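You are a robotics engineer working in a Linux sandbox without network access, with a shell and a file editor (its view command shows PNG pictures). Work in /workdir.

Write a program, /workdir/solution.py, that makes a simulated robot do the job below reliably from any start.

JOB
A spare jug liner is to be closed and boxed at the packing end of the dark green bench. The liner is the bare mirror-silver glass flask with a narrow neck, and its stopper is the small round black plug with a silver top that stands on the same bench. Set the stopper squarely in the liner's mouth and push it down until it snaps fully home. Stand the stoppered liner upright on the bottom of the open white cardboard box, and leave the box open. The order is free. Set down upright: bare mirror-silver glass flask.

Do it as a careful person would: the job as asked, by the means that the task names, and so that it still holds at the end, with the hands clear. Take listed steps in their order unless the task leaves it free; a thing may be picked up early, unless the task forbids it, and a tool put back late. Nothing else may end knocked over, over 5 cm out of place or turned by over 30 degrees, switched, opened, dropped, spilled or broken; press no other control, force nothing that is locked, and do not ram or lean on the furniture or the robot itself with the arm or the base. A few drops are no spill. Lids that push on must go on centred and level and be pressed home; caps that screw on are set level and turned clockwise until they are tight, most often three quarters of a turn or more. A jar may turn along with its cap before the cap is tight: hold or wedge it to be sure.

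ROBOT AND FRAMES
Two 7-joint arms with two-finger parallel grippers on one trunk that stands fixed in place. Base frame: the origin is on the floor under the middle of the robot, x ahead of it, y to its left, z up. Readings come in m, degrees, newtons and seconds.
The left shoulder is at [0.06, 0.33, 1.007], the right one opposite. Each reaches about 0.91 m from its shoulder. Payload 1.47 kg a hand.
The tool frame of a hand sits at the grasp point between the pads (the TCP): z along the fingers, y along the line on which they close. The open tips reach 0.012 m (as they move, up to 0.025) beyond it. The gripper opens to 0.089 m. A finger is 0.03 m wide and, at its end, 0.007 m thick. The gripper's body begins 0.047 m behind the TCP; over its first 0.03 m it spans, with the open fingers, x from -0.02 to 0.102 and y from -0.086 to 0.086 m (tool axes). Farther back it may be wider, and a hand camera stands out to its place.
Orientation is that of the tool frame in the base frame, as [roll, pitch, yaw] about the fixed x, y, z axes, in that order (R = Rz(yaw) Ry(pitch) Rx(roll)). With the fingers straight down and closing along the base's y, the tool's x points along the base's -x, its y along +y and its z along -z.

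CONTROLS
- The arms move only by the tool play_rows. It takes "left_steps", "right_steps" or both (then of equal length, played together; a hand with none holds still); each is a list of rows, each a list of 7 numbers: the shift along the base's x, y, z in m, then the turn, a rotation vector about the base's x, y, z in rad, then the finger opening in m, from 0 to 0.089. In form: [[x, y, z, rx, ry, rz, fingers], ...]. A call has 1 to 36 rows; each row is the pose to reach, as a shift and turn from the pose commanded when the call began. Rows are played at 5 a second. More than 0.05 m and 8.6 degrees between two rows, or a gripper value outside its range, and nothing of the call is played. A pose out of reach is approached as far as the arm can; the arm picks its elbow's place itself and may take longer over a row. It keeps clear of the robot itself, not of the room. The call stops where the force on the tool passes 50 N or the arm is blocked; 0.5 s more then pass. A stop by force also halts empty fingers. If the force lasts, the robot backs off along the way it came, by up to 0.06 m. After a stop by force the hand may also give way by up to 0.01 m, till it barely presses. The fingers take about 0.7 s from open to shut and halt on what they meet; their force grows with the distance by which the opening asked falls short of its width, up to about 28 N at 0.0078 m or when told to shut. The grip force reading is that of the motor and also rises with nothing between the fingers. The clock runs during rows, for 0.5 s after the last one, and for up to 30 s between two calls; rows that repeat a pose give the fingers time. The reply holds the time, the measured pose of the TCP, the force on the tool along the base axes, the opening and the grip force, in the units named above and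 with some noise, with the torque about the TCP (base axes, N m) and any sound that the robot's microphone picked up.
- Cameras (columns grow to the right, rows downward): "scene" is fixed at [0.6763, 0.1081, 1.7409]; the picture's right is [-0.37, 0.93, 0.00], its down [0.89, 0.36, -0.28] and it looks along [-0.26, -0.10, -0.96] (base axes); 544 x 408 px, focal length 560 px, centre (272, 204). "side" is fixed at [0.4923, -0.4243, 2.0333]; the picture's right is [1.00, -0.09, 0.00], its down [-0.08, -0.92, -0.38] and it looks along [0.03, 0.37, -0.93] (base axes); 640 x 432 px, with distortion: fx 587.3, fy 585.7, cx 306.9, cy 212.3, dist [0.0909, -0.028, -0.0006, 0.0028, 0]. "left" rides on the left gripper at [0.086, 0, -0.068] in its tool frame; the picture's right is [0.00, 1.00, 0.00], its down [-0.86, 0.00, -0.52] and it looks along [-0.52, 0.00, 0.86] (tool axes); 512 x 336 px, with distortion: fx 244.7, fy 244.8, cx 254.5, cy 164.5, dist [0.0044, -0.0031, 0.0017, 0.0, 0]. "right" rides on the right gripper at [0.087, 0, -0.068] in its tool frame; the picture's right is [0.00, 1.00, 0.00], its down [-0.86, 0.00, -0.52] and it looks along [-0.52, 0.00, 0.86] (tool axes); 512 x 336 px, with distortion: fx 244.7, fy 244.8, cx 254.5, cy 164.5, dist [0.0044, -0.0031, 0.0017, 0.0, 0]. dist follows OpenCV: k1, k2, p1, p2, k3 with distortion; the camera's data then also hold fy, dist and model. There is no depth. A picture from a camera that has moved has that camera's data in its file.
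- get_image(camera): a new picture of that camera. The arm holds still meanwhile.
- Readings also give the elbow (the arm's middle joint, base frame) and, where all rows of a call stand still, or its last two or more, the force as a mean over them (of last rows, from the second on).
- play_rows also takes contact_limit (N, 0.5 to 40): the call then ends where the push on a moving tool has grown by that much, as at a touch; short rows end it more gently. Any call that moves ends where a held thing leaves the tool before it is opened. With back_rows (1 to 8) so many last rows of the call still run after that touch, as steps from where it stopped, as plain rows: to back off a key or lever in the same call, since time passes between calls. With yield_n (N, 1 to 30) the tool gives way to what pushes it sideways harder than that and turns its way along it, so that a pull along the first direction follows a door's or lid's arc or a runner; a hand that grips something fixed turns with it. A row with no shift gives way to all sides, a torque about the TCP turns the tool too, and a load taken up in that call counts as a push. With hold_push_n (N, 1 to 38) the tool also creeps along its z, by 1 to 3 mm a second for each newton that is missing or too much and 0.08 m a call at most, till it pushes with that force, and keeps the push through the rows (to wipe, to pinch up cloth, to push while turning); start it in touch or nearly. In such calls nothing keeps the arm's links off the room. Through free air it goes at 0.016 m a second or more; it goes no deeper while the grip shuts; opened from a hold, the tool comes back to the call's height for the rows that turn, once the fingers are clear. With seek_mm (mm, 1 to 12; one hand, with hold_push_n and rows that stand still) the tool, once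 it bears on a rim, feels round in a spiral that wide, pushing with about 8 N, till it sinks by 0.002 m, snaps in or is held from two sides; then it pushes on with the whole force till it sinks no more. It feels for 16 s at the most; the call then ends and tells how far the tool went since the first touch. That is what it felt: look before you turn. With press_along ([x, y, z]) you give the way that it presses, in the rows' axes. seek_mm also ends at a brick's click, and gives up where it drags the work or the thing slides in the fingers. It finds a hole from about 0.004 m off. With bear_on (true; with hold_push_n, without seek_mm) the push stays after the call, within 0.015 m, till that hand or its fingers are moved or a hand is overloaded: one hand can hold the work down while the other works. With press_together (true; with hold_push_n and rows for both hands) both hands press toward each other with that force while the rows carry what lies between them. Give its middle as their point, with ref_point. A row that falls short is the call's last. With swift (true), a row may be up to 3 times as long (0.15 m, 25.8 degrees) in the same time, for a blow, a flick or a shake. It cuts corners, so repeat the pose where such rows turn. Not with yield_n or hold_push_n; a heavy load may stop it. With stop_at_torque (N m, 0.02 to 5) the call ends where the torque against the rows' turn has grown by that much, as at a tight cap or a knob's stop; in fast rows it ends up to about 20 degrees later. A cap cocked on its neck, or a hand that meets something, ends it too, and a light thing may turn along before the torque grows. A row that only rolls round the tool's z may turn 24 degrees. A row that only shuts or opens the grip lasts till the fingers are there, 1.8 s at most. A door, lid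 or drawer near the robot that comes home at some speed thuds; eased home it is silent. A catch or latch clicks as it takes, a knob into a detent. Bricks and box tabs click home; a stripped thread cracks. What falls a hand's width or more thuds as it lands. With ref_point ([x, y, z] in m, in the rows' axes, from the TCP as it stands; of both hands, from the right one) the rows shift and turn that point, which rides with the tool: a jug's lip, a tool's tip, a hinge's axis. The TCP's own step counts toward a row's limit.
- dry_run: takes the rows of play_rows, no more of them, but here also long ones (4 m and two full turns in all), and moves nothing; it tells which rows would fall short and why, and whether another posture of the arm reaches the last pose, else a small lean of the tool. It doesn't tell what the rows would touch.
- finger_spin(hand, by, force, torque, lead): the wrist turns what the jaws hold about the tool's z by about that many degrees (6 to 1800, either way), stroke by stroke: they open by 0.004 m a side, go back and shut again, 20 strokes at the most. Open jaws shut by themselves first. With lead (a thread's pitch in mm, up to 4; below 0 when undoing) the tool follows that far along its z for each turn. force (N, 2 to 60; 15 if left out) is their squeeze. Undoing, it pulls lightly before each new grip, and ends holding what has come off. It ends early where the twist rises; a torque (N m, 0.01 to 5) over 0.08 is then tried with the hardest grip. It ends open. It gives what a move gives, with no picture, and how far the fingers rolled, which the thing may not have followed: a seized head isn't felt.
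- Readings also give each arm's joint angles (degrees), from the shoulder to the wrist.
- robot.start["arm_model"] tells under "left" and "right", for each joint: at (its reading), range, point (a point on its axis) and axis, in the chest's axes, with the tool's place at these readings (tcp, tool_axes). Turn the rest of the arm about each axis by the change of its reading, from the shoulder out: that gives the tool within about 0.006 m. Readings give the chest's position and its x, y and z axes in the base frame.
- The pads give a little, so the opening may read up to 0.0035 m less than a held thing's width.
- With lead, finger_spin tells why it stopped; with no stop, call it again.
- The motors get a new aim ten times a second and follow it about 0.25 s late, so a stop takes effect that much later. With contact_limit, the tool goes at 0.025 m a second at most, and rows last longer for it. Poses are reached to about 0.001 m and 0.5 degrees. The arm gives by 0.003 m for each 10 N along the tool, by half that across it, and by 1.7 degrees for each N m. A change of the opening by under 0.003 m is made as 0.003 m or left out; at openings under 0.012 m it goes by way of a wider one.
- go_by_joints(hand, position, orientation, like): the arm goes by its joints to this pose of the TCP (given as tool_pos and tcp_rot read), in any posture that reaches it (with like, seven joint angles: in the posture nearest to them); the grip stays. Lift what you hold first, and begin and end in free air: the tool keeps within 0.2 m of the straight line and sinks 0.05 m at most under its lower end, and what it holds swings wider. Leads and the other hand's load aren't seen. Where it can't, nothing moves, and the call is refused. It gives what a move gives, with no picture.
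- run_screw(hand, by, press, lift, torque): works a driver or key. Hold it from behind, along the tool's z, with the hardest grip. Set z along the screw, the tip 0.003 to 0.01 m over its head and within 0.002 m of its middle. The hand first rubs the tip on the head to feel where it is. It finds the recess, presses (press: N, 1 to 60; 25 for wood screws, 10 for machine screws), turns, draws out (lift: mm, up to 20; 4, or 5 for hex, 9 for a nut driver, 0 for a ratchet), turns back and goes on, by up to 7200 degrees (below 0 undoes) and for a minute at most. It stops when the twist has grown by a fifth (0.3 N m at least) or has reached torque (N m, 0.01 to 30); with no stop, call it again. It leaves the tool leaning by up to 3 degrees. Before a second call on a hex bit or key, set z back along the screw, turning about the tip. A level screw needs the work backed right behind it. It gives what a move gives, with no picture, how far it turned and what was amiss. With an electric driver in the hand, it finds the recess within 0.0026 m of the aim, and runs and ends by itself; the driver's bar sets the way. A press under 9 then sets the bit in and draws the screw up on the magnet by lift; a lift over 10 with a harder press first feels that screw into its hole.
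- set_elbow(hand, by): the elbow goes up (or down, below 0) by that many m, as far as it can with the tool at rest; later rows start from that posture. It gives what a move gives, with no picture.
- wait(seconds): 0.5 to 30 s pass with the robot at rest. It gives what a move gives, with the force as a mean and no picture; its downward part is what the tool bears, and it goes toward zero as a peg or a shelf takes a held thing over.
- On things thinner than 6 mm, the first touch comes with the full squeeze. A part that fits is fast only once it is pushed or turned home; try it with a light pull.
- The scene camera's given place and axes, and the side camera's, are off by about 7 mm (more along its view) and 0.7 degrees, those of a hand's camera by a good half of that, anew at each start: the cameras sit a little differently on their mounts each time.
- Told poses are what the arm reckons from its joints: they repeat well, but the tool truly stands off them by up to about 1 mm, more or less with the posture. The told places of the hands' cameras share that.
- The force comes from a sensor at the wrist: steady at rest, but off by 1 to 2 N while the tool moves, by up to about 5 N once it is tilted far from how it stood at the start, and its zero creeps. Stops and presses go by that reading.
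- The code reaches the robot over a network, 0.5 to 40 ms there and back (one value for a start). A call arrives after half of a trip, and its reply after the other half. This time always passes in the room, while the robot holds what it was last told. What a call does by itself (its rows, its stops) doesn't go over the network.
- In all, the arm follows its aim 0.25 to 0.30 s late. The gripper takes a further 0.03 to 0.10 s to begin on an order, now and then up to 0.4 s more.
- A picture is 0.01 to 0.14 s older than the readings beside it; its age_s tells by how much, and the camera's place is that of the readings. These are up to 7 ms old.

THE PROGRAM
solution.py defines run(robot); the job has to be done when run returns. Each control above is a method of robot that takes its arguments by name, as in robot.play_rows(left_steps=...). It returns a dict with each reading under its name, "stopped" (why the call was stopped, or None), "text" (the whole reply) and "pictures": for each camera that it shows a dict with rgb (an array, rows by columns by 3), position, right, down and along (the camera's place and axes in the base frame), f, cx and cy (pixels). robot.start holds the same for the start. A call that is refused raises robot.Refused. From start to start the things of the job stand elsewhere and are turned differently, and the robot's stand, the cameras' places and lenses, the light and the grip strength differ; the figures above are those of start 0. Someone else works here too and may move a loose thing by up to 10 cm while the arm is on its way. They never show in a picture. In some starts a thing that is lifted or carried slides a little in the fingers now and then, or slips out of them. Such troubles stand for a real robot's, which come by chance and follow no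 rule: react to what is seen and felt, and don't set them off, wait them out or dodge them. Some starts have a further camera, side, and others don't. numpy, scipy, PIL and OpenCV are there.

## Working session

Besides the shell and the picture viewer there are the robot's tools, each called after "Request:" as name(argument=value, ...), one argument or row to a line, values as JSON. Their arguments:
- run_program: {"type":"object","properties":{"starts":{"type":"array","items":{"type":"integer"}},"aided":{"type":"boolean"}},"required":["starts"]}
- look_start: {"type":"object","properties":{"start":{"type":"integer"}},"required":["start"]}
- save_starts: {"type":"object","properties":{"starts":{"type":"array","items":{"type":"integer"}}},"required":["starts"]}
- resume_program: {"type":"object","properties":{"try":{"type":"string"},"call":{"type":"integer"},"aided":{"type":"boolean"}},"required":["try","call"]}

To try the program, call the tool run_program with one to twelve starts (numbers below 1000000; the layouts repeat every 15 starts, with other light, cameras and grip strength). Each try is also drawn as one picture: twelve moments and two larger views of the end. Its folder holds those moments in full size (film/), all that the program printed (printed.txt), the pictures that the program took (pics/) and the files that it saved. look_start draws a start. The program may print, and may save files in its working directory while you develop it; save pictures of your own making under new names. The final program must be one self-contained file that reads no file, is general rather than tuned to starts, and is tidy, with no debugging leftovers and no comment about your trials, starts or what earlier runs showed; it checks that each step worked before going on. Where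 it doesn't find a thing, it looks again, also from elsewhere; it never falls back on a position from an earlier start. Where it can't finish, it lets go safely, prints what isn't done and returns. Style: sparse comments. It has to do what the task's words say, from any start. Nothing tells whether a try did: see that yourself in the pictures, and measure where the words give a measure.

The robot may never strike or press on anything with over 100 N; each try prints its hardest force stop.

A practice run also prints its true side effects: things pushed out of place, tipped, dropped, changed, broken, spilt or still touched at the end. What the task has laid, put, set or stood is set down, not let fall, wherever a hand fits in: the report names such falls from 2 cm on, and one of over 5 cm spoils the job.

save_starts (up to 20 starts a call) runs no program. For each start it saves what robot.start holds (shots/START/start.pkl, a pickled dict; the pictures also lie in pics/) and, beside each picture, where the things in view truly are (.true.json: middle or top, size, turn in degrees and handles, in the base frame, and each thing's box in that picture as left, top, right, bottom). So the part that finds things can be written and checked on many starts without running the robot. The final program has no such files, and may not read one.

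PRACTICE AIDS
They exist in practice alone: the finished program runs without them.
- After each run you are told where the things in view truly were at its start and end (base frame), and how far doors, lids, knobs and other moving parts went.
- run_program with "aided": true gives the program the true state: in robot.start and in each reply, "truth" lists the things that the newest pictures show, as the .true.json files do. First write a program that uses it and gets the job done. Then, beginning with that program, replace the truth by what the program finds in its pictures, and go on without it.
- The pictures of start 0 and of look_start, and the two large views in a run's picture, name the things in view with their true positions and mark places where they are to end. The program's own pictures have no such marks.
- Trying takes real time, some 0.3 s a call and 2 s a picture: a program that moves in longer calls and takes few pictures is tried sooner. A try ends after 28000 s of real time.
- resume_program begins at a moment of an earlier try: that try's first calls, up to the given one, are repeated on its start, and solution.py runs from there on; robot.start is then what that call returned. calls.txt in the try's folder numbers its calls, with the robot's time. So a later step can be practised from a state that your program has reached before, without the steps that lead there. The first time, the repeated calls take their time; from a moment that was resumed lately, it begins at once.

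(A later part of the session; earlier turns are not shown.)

Request:
run_program(
  starts=[3,4,5,6,7,8,9,10,11,12],
  aided=true,
)

```text
start 3: the program ran to its end; ended at 134 s after 79 calls; force stops 0; side effects: none; picture: runs/008_start3/film.png
truly, at the start (base frame, m): bare glass liner middle [0.576, 0.051, 0.825], turned -152.0 degrees; gift box top [0.596, -0.22, 0.753], turned -74.0 degrees; jug box front flap middle [0.505, -0.246, 0.998], turned to 35.0 degrees (shut -90.0, open 35.0); jug box left flap middle [0.564, -0.108, 0.993], turned to 40.0 degrees (shut -90.0, open 40.0); jug box back flap middle [0.681, -0.196, 1.002], turned to 25.0 degrees (shut -90.0, open 35.0); jug stopper middle [0.6, 0.19, 0.777], turned -90.0 degrees; jug box right flap middle [0.628, -0.332, 0.993], turned to 40.0 degrees (shut -90.0, open 40.0); jug box middle [0.596, -0.22, 0.859], turned -74.0 degrees; silicone seal ring middle [0.748, 0.331, 0.922], turned -127.0 degrees; vacuum jug middle [0.743, 0.316, 0.852], turned 70.0 degrees; silicone seal ring middle [0.699, 0.478, 0.923], turned 50.0 degrees; vacuum jug's liner middle [0.748, 0.331, 0.844], turned -127.0 degrees; vacuum jug middle [0.708, 0.465, 0.852], turned 125.0 degrees
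truly, at the end (base frame, m): bare glass liner middle [0.596, -0.22, 0.828], turned -26.0 degrees; gift box top [0.596, -0.22, 0.753], turned -74.0 degrees; jug box front flap middle [0.506, -0.246, 0.998], turned to 35.0 degrees (shut -90.0, open 35.0); jug box right flap middle [0.628, -0.332, 0.993], turned to 40.0 degrees (shut -90.0, open 40.0); jug box left flap middle [0.564, -0.108, 0.993], turned to 40.0 degrees (shut -90.0, open 40.0); jug stopper middle [0.596, -0.22, 0.919], turned 38.0 degrees; jug box back flap middle [0.681, -0.196, 1.002], turned to 25.0 degrees (shut -90.0, open 35.0); jug box middle [0.596, -0.22, 0.859], turned -74.0 degrees
truly, parts that move: jug box front flap turns from -90 (shut) to 35 (open) degrees: 35 at the start, 35 to 35 on the way, 35 at the end; jug box left flap turns from -90 (shut) to 40 (open) degrees: 40 at the start, 40 to 40 on the way, 40 at the end; jug box back flap turns from -90 (shut) to 35 (open) degrees: 25 at the start, 25 to 25 on the way, 25 at the end; jug box right flap turns from -90 (shut) to 40 (open) degrees: 40 at the start, 40 to 40 on the way, 40 at the end
ODD 30 49.2 jug stopper [0.6, 0.189, 0.792] [0.588, 0.063, 0.981] tilt 1 yaw -90.0 -78.0 L [0.5869, 0.0626, 1.0049] R [0.3299, -0.3299, 1.1497] [-0.    -0.001  0.02 ] [-0.001 -0.     0.024] None
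ODD 32 50.6 jug stopper [0.588, 0.063, 0.981] [0.576, 0.051, 0.937] tilt 0 yaw -78.0 -87.0 L [0.5754, 0.0506, 0.9643] R [0.33, -0.3298, 1.1497] [-0.001 -0.     0.024] [-0.001 -0.     0.027] None

start 4: the program ran to its end; ended at 141 s after 79 calls; force stops 0; side effects: none; picture: runs/008_start4/film.png
truly, at the start (base frame, m): bare glass liner middle [0.565, 0.014, 0.825], turned 3.0 degrees; gift box top [0.538, -0.24, 0.753], turned -70.0 degrees; jug box front flap middle [0.45, -0.272, 0.998], turned to 35.0 degrees (shut -90.0, open 35.0); jug box left flap middle [0.498, -0.13, 0.993], turned to 40.0 degrees (shut -90.0, open 40.0); jug stopper middle [0.55, 0.19, 0.777], turned -90.0 degrees; jug box back flap middle [0.621, -0.21, 1.002], turned to 25.0 degrees (shut -90.0, open 35.0); jug box right flap middle [0.578, -0.35, 0.993], turned to 40.0 degrees (shut -90.0, open 40.0); silicone seal ring middle [0.698, 0.331, 0.922], turned -127.0 degrees; jug box middle [0.538, -0.24, 0.859], turned -70.0 degrees; vacuum jug middle [0.693, 0.316, 0.852], turned 70.0 degrees; vacuum jug's liner middle [0.698, 0.331, 0.844], turned -127.0 degrees; silicone seal ring middle [0.649, 0.478, 0.923], turned 50.0 degrees; leak test card middle [0.68, 0.15, 0.75], turned -93.0 degrees; vacuum jug middle [0.658, 0.465, 0.852], turned 125.0 degrees; vacuum jug's liner middle [0.649, 0.478, 0.845], turned 50.0 degrees; jug base middle [0.698, 0.331, 0.759], turned 70.0 degrees
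truly, at the end (base frame, m): bare glass liner middle [0.538, -0.24, 0.828], turned 115.0 degrees; gift box top [0.538, -0.24, 0.753], turned -70.0 degrees; jug box front flap middle [0.45, -0.272, 0.998], turned to 35.0 degrees (shut -90.0, open 35.0); jug box right flap middle [0.578, -0.35, 0.993], turned to 40.0 degrees (shut -90.0, open 40.0); jug box left flap middle [0.498, -0.13, 0.993], turned to 40.0 degrees (shut -90.0, open 40.0); jug stopper middle [0.538, -0.24, 0.919], turned 36.0 degrees; jug box back flap middle [0.621, -0.209, 1.002], turned to 25.0 degrees (shut -90.0, open 35.0); jug box middle [0.538, -0.24, 0.859], turned -70.0 degrees; silicone seal ring middle [0.649, 0.478, 0.923], turned 50.0 degrees; silicone seal ring middle [0.698, 0.331, 0.922], turned -127.0 degrees
truly, parts that move: jug box front flap turns from -90 (shut) to 35 (open) degrees: 35 at the start, 35 to 35 on the way, 35 at the end; jug box left flap turns from -90 (shut) to 40 (open) degrees: 40 at the start, 40 to 40 on the way, 40 at the end; jug box back flap turns from -90 (shut) to 35 (open) degrees: 25 at the start, 25 to 25 on the way, 25 at the end; jug box right flap turns from -90 (shut) to 40 (open) degrees: 40 at the start, 40 to 40 on the way, 40 at the end

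start 5: the program ran to its end; ended at 127 s after 77 calls; force stops 0; side effects: none; picture: runs/008_start5/film.png
truly, at the start (base frame, m): bare glass liner middle [0.511, -0.023, 0.825], turned -88.0 degrees; gift box top [0.549, -0.223, 0.753], turned -61.0 degrees; jug box front flap middle [0.466, -0.268, 0.998], turned to 35.0 degrees (shut -90.0, open 35.0); jug box left flap middle [0.493, -0.121, 0.993], turned to 40.0 degrees (shut -90.0, open 40.0); jug box right flap middle [0.605, -0.325, 0.993], turned to 40.0 degrees (shut -90.0, open 40.0); jug box back flap middle [0.627, -0.181, 1.002], turned to 25.0 degrees (shut -90.0, open 35.0); jug box middle [0.549, -0.223, 0.859], turned -61.0 degrees; jug stopper middle [0.55, 0.14, 0.777], turned -90.0 degrees; silicone seal ring middle [0.698, 0.281, 0.922], turned -127.0 degrees; vacuum jug middle [0.693, 0.266, 0.852], turned 70.0 degrees; silicone seal ring middle [0.649, 0.428, 0.923], turned 50.0 degrees; vacuum jug's liner middle [0.698, 0.281, 0.844], turned -127.0 degrees; vacuum jug middle [0.658, 0.415, 0.852], turned 125.0 degrees; vacuum jug's liner middle [0.649, 0.428, 0.845], turned 50.0 degrees; leak test card middle [0.68, 0.1, 0.75], turned -93.0 degrees; packing paper middle [0.614, 0.39, 0.75], its own corners [[0.464, 0.57, 0.75], [0.464, 0.21, 0.75], [0.764, 0.21, 0.75], [0.764, 0.57, 0.75]], 100% lying open
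truly, at the end (base frame, m): bare glass liner middle [0.548, -0.225, 0.828], turned -170.0 degrees; gift box top [0.549, -0.223, 0.753], turned -61.0 degrees; jug box front flap middle [0.466, -0.268, 0.998], turned to 35.0 degrees (shut -90.0, open 35.0); jug box left flap middle [0.493, -0.121, 0.993], turned to 40.0 degrees (shut -90.0, open 40.0); jug box right flap middle [0.605, -0.325, 0.993], turned to 40.0 degrees (shut -90.0, open 40.0); jug stopper middle [0.548, -0.225, 0.919], turned 178.0 degrees; jug box back flap middle [0.627, -0.18, 1.002], turned to 25.0 degrees (shut -90.0, open 35.0); jug box middle [0.549, -0.223, 0.859], turned -61.0 degrees; silicone seal ring middle [0.649, 0.428, 0.923], turned 50.0 degrees; silicone seal ring middle [0.698, 0.281, 0.922], turned -127.0 degrees; vacuum jug middle [0.658, 0.415, 0.852], turned 125.0 degrees
truly, parts that move: jug box front flap turns from -90 (shut) to 35 (open) degrees: 35 at the start, 35 to 35 on the way, 35 at the end; jug box left flap turns from -90 (shut) to 40 (open) degrees: 40 at the start, 40 to 40 on the way, 40 at the end; jug box right flap turns from -90 (shut) to 40 (open) degrees: 40 at the start, 40 to 40 on the way, 40 at the end; jug box back flap turns from -90 (shut) to 35 (open) degrees: 25 at the start, 25 to 25 on the way, 25 at the end

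start 6: the program ran to its end; ended at 128 s after 78 calls; force stops 0; side effects: none; picture: runs/008_start6/film.png
truly, at the start (base frame, m): bare glass liner middle [0.6, 0.027, 0.825], turned -144.0 degrees; gift box top [0.619, -0.216, 0.753], turned -67.0 degrees; jug box front flap middle [0.533, -0.254, 0.998], turned to 35.0 degrees (shut -90.0, open 35.0); jug box left flap middle [0.572, -0.109, 0.993], turned to 40.0 degrees (shut -90.0, open 40.0); jug box right flap middle [0.665, -0.323, 0.993], turned to 40.0 degrees (shut -90.0, open 40.0); jug box back flap middle [0.7, -0.181, 1.002], turned to 25.0 degrees (shut -90.0, open 35.0); jug box middle [0.619, -0.216, 0.859], turned -67.0 degrees; jug stopper middle [0.55, 0.24, 0.777], turned -90.0 degrees; silicone seal ring middle [0.698, 0.381, 0.922], turned -127.0 degrees; vacuum jug middle [0.693, 0.366, 0.852], turned 70.0 degrees; leak test card middle [0.68, 0.2, 0.75], turned -93.0 degrees; vacuum jug's liner middle [0.698, 0.381, 0.844], turned -127.0 degrees; tape dispenser middle [0.67, -0.38, 0.786], turned 0.0 degrees; silicone seal ring middle [0.649, 0.528, 0.923], turned 50.0 degrees; marker pen middle [0.72, 0.04, 0.759], turned -80.0 degrees; jug base middle [0.698, 0.381, 0.759], turned 70.0 degrees
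truly, at the end (base frame, m): bare glass liner middle [0.62, -0.217, 0.828], turned -136.0 degrees; gift box top [0.619, -0.216, 0.753], turned -67.0 degrees; jug box front flap middle [0.533, -0.254, 0.998], turned to 35.0 degrees (shut -90.0, open 35.0); jug box left flap middle [0.572, -0.109, 0.993], turned to 40.0 degrees (shut -90.0, open 40.0); jug box right flap middle [0.665, -0.323, 0.993], turned to 40.0 degrees (shut -90.0, open 40.0); jug stopper middle [0.62, -0.217, 0.919], turned -61.0 degrees; jug box back flap middle [0.7, -0.181, 1.002], turned to 25.0 degrees (shut -90.0, open 35.0); silicone seal ring middle [0.698, 0.381, 0.922], turned -127.0 degrees; jug box middle [0.619, -0.216, 0.859], turned -67.0 degrees; silicone seal ring middle [0.649, 0.528, 0.923], turned 50.0 degrees
truly, parts that move: jug box front flap turns from -90 (shut) to 35 (open) degrees: 35 at the start, 35 to 35 on the way, 35 at the end; jug box left flap turns from -90 (shut) to 40 (open) degrees: 40 at the start, 40 to 40 on the way, 40 at the end; jug box right flap turns from -90 (shut) to 40 (open) degrees: 40 at the start, 40 to 40 on the way, 40 at the end; jug box back flap turns from -90 (shut) to 35 (open) degrees: 25 at the start, 25 to 25 on the way, 25 at the end

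start 7: the program ran to its end; ended at 123 s after 78 calls; force stops 0; side effects: none; picture: runs/008_start7/film.png
truly, at the start (base frame, m): bare glass liner middle [0.608, -0.06, 0.825], turned 50.0 degrees; gift box top [0.597, -0.315, 0.753], turned -14.0 degrees; jug box left flap middle [0.484, -0.287, 0.993], turned to 40.0 degrees (shut -90.0, open 40.0); jug box back flap middle [0.619, -0.229, 1.002], turned to 25.0 degrees (shut -90.0, open 35.0); jug box front flap middle [0.574, -0.406, 0.998], turned to 35.0 degrees (shut -90.0, open 35.0); jug stopper middle [0.6, 0.14, 0.777], turned -90.0 degrees; jug box middle [0.597, -0.315, 0.859], turned -14.0 degrees; jug box right flap middle [0.71, -0.344, 0.993], turned to 40.0 degrees (shut -90.0, open 40.0); silicone seal ring middle [0.748, 0.281, 0.922], turned -127.0 degrees; vacuum jug middle [0.743, 0.266, 0.852], turned 70.0 degrees; silicone seal ring middle [0.699, 0.428, 0.923], turned 50.0 degrees; vacuum jug's liner middle [0.748, 0.281, 0.844], turned -127.0 degrees; vacuum jug middle [0.708, 0.415, 0.852], turned 125.0 degrees; vacuum jug's liner middle [0.699, 0.428, 0.845], turned 50.0 degrees; leak test card middle [0.73, 0.1, 0.75], turned -93.0 degrees
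truly, at the end (base frame, m): bare glass liner middle [0.597, -0.314, 0.828], turned 56.0 degrees; jug box left flap middle [0.484, -0.287, 0.993], turned to 40.0 degrees (shut -90.0, open 40.0); jug box front flap middle [0.574, -0.406, 0.998], turned to 35.0 degrees (shut -90.0, open 35.0); jug box back flap middle [0.619, -0.229, 1.002], turned to 25.0 degrees (shut -90.0, open 35.0); jug stopper middle [0.597, -0.314, 0.919], turned -81.0 degrees; jug box middle [0.597, -0.315, 0.859], turned -14.0 degrees; jug box right flap middle [0.71, -0.344, 0.993], turned to 40.0 degrees (shut -90.0, open 40.0); silicone seal ring middle [0.699, 0.428, 0.923], turned 50.0 degrees
truly, parts that move: jug box left flap turns from -90 (shut) to 40 (open) degrees: 40 at the start, 40 to 40 on the way, 40 at the end; jug box back flap turns from -90 (shut) to 35 (open) degrees: 25 at the start, 25 to 25 on the way, 25 at the end; jug box front flap turns from -90 (shut) to 35 (open) degrees: 35 at the start, 35 to 35 on the way, 35 at the end; jug box right flap turns from -90 (shut) to 40 (open) degrees: 40 at the start, 40 to 40 on the way, 40 at the end
ODD 30 51.2 jug stopper [0.6, 0.141, 0.792] [0.625, -0.053, 0.999] tilt 4 yaw -90.0 -81.0 L [0.624, -0.0542, 1.0224] R [0.3303, -0.3295, 1.1502] [0.003 0.    0.019] [0.005 0.001 0.023] None

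start 8: the program ran to its end; ended at 129 s after 78 calls; force stops 0; side effects: none; picture: runs/008_start8/film.png
truly, at the start (base frame, m): bare glass liner middle [0.583, 0.077, 0.825], turned 167.0 degrees; gift box top [0.729, -0.223, 0.753], turned 99.0 degrees; jug box back flap middle [0.641, -0.237, 1.002], turned to 25.0 degrees (shut -90.0, open 35.0); jug box right flap middle [0.711, -0.108, 0.993], turned to 40.0 degrees (shut -90.0, open 40.0); jug stopper middle [0.6, 0.24, 0.777], turned -90.0 degrees; jug box middle [0.729, -0.223, 0.859], turned 99.0 degrees; jug box left flap middle [0.747, -0.338, 0.993], turned to 40.0 degrees (shut -90.0, open 40.0)
truly, at the end (base frame, m): bare glass liner middle [0.729, -0.222, 0.828], turned 33.0 degrees; gift box top [0.729, -0.223, 0.753], turned 99.0 degrees; jug box back flap middle [0.641, -0.237, 1.002], turned to 25.0 degrees (shut -90.0, open 35.0); jug box left flap middle [0.747, -0.338, 0.993], turned to 40.0 degrees (shut -90.0, open 40.0)
truly, parts that move: jug box back flap turns from -90 (shut) to 35 (open) degrees: 25 at the start, 25 to 25 on the way, 25 at the end; jug box right flap turns from -90 (shut) to 40 (open) degrees: 40 at the start, 40 to 40 on the way, 40 at the end; jug box left flap turns from -90 (shut) to 40 (open) degrees: 40 at the start, 40 to 40 on the way, 40 at the end; jug box front flap turns from -90 (shut) to 35 (open) degrees: 35 at the start, 35 to 35 on the way, 35 at the end

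start 9: the program ran to its end; ended at 123 s after 77 calls; force stops 0; side effects: none; picture: runs/008_start9/film.png
truly, at the start (base frame, m): bare glass liner middle [0.553, 0.019, 0.825], turned -6.0 degrees; gift box top [0.675, -0.176, 0.753], turned -72.0 degrees; jug box front flap middle [0.585, -0.205, 0.998], turned to 35.0 degrees (shut -90.0, open 35.0); jug box left flap middle [0.639, -0.065, 0.993], turned to 40.0 degrees (shut -90.0, open 40.0); jug box right flap middle [0.711, -0.287, 0.993], turned to 40.0 degrees (shut -90.0, open 40.0); jug box back flap middle [0.759, -0.149, 1.002], turned to 25.0 degrees (shut -90.0, open 35.0); jug stopper middle [0.6, 0.24, 0.777], turned -90.0 degrees; jug box middle [0.675, -0.176, 0.859], turned -72.0 degrees
truly, at the end (base frame, m): bare glass liner middle [0.675, -0.177, 0.828], turned -12.0 degrees; gift box top [0.675, -0.176, 0.753], turned -72.0 degrees; jug box front flap middle [0.585, -0.205, 0.998], turned to 35.0 degrees (shut -90.0, open 35.0); jug box right flap middle [0.711, -0.287, 0.993], turned to 40.0 degrees (shut -90.0, open 40.0); jug box left flap middle [0.639, -0.065, 0.993], turned to 40.0 degrees (shut -90.0, open 40.0); jug stopper middle [0.675, -0.177, 0.919], turned -60.0 degrees
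truly, parts that move: jug box front flap turns from -90 (shut) to 35 (open) degrees: 35 at the start, 35 to 35 on the way, 35 at the end; jug box left flap turns from -90 (shut) to 40 (open) degrees: 40 at the start, 40 to 40 on the way, 40 at the end; jug box right flap turns from -90 (shut) to 40 (open) degrees: 40 at the start, 40 to 40 on the way, 40 at the end; jug box back flap turns from -90 (shut) to 35 (open) degrees: 25 at the start, 25 to 25 on the way, 25 at the end

start 10: the program ran to its end; ended at 125 s after 77 calls; force stops 0; side effects: none; picture: runs/008_start10/film.png
truly, at the start (base frame, m): bare glass liner middle [0.592, 0.069, 0.825], turned -108.0 degrees; gift box top [0.702, -0.226, 0.753], turned -22.0 degrees; jug box left flap middle [0.594, -0.183, 0.993], turned to 40.0 degrees (shut -90.0, open 40.0); jug box front flap middle [0.667, -0.314, 0.998], turned to 35.0 degrees (shut -90.0, open 35.0); jug box back flap middle [0.735, -0.144, 1.002], turned to 25.0 degrees (shut -90.0, open 35.0); jug box middle [0.702, -0.226, 0.859], turned -22.0 degrees; jug box right flap middle [0.811, -0.269, 0.993], turned to 40.0 degrees (shut -90.0, open 40.0); jug stopper middle [0.6, 0.24, 0.777], turned -90.0 degrees
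truly, at the end (base frame, m): bare glass liner middle [0.702, -0.224, 0.828], turned 179.0 degrees; jug box left flap middle [0.594, -0.183, 0.993], turned to 40.0 degrees (shut -90.0, open 40.0); jug box front flap middle [0.667, -0.314, 0.998], turned to 35.0 degrees (shut -90.0, open 35.0); jug stopper middle [0.702, -0.224, 0.919], turned -169.0 degrees
truly, parts that move: jug box left flap turns from -90 (shut) to 40 (open) degrees: 40 at the start, 40 to 40 on the way, 40 at the end; jug box front flap turns from -90 (shut) to 35 (open) degrees: 35 at the start, 35 to 35 on the way, 35 at the end; jug box back flap turns from -90 (shut) to 35 (open) degrees: 25 at the start, 25 to 25 on the way, 25 at the end; jug box right flap turns from -90 (shut) to 40 (open) degrees: 40 at the start, 40 to 40 on the way, 40 at the end

start 11: the program ran to its end; ended at 132 s after 79 calls; force stops 0; side effects: none; picture: runs/008_start11/film.png
truly, at the start (base frame, m): bare glass liner middle [0.546, -0.02, 0.825], turned 167.0 degrees; gift box top [0.646, -0.279, 0.753], turned 81.0 degrees; jug box back flap middle [0.558, -0.265, 1.002], turned to 25.0 degrees (shut -90.0, open 35.0); jug box right flap middle [0.665, -0.164, 0.993], turned to 40.0 degrees (shut -90.0, open 40.0); jug box left flap middle [0.627, -0.394, 0.993], turned to 40.0 degrees (shut -90.0, open 40.0); jug box middle [0.646, -0.279, 0.859], turned 81.0 degrees; jug box front flap middle [0.739, -0.294, 0.998], turned to 35.0 degrees (shut -90.0, open 35.0); jug stopper middle [0.6, 0.19, 0.777], turned -90.0 degrees
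truly, at the end (base frame, m): bare glass liner middle [0.647, -0.278, 0.828], turned 19.0 degrees; gift box top [0.646, -0.279, 0.753], turned 81.0 degrees; jug box back flap middle [0.558, -0.265, 1.002], turned to 25.0 degrees (shut -90.0, open 35.0); jug box left flap middle [0.627, -0.394, 0.993], turned to 40.0 degrees (shut -90.0, open 40.0); jug stopper middle [0.647, -0.278, 0.919], turned 116.0 degrees; jug box right flap middle [0.665, -0.164, 0.993], turned to 40.0 degrees (shut -90.0, open 40.0); jug box front flap middle [0.739, -0.294, 0.998], turned to 35.0 degrees (shut -90.0, open 35.0); jug box middle [0.646, -0.279, 0.859], turned 81.0 degrees
truly, parts that move: jug box back flap turns from -90 (shut) to 35 (open) degrees: 25 at the start, 25 to 25 on the way, 25 at the end; jug box right flap turns from -90 (shut) to 40 (open) degrees: 40 at the start, 40 to 40 on the way, 40 at the end; jug box left flap turns from -90 (shut) to 40 (open) degrees: 40 at the start, 40 to 40 on the way, 40 at the end; jug box front flap turns from -90 (shut) to 35 (open) degrees: 35 at the start, 35 to 35 on the way, 35 at the end

start 12: the program ran to its end; ended at 128 s after 77 calls; force stops 0; side effects: none; picture: runs/008_start12/film.png
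truly, at the start (base frame, m): bare glass liner middle [0.564, 0.005, 0.825], turned 118.0 degrees; gift box top [0.617, -0.202, 0.753], turned 161.0 degrees; jug box right flap middle [0.507, -0.164, 0.993], turned to 40.0 degrees (shut -90.0, open 40.0); jug box back flap middle [0.588, -0.286, 1.002], turned to 25.0 degrees (shut -90.0, open 35.0); jug box front flap middle [0.647, -0.113, 0.998], turned to 35.0 degrees (shut -90.0, open 35.0); jug box middle [0.617, -0.202, 0.859], turned 161.0 degrees; jug box left flap middle [0.727, -0.24, 0.993], turned to 40.0 degrees (shut -90.0, open 40.0); jug stopper middle [0.6, 0.14, 0.777], turned -90.0 degrees; silicone seal ring middle [0.748, 0.281, 0.922], turned -127.0 degrees; vacuum jug middle [0.743, 0.266, 0.852], turned 70.0 degrees; vacuum jug's liner middle [0.748, 0.281, 0.844], turned -127.0 degrees; silicone seal ring middle [0.699, 0.428, 0.923], turned 50.0 degrees; vacuum jug middle [0.708, 0.415, 0.852], turned 125.0 degrees; leak test card middle [0.73, 0.1, 0.75], turned -93.0 degrees; vacuum jug's liner middle [0.699, 0.428, 0.845], turned 50.0 degrees; packing paper middle [0.664, 0.39, 0.75], its own corners [[0.514, 0.57, 0.75], [0.514, 0.21, 0.75], [0.814, 0.21, 0.75], [0.814, 0.57, 0.75]], 100% lying open
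truly, at the end (base frame, m): bare glass liner middle [0.616, -0.202, 0.828], turned -173.0 degrees; gift box top [0.617, -0.202, 0.753], turned 161.0 degrees; jug box right flap middle [0.507, -0.164, 0.993], turned to 40.0 degrees (shut -90.0, open 40.0); jug box back flap middle [0.588, -0.286, 1.002], turned to 25.0 degrees (shut -90.0, open 35.0); jug stopper middle [0.616, -0.202, 0.919], turned 11.0 degrees; jug box front flap middle [0.647, -0.113, 0.998], turned to 35.0 degrees (shut -90.0, open 35.0); jug box left flap middle [0.727, -0.24, 0.993], turned to 40.0 degrees (shut -90.0, open 40.0); jug box middle [0.617, -0.202, 0.859], turned 161.0 degrees; silicone seal ring middle [0.699, 0.428, 0.923], turned 50.0 degrees
truly, parts that move: jug box right flap turns from -90 (shut) to 40 (open) degrees: 40 at the start, 40 to 40 on the way, 40 at the end; jug box back flap turns from -90 (shut) to 35 (open) degrees: 25 at the start, 25 to 25 on the way, 25 at the end; jug box front flap turns from -90 (shut) to 35 (open) degrees: 35 at the start, 35 to 35 on the way, 35 at the end; jug box left flap turns from -90 (shut) to 40 (open) degrees: 40 at the start, 40 to 40 on the way, 40 at the end
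```

```bash
cd /workdir; cat > dev/showrun.py <<'E'
import pickle,cv2,numpy as np,sys
P=pickle.load(open(sys.argv[1]+'/pics.pkl','rb')); ims=[]
sel=[int(x) for x in sys.argv[2:]] or range(len(P))
for i in sel:
    e=P[i]; im=e['pic']['rgb'][:,:,::-1]
    im=cv2.resize(im,(384,252),interpolation=cv2.INTER_AREA).copy(); cv2.putText(im,f"{i} {e['tag']} {e['cam']}",(5,16),0,.55,(0,255,255),2); ims.append(im)
n=5
while len(ims)%n: ims.append(ims[0]*0)
cv2.imwrite('dev/m1.png',np.vstack([np.hstack(ims[i:i+n]) for i in range(0,len(ims),n)]))
E
python3 dev/showrun.py runs/008_start3
```

```text
(no output)
```

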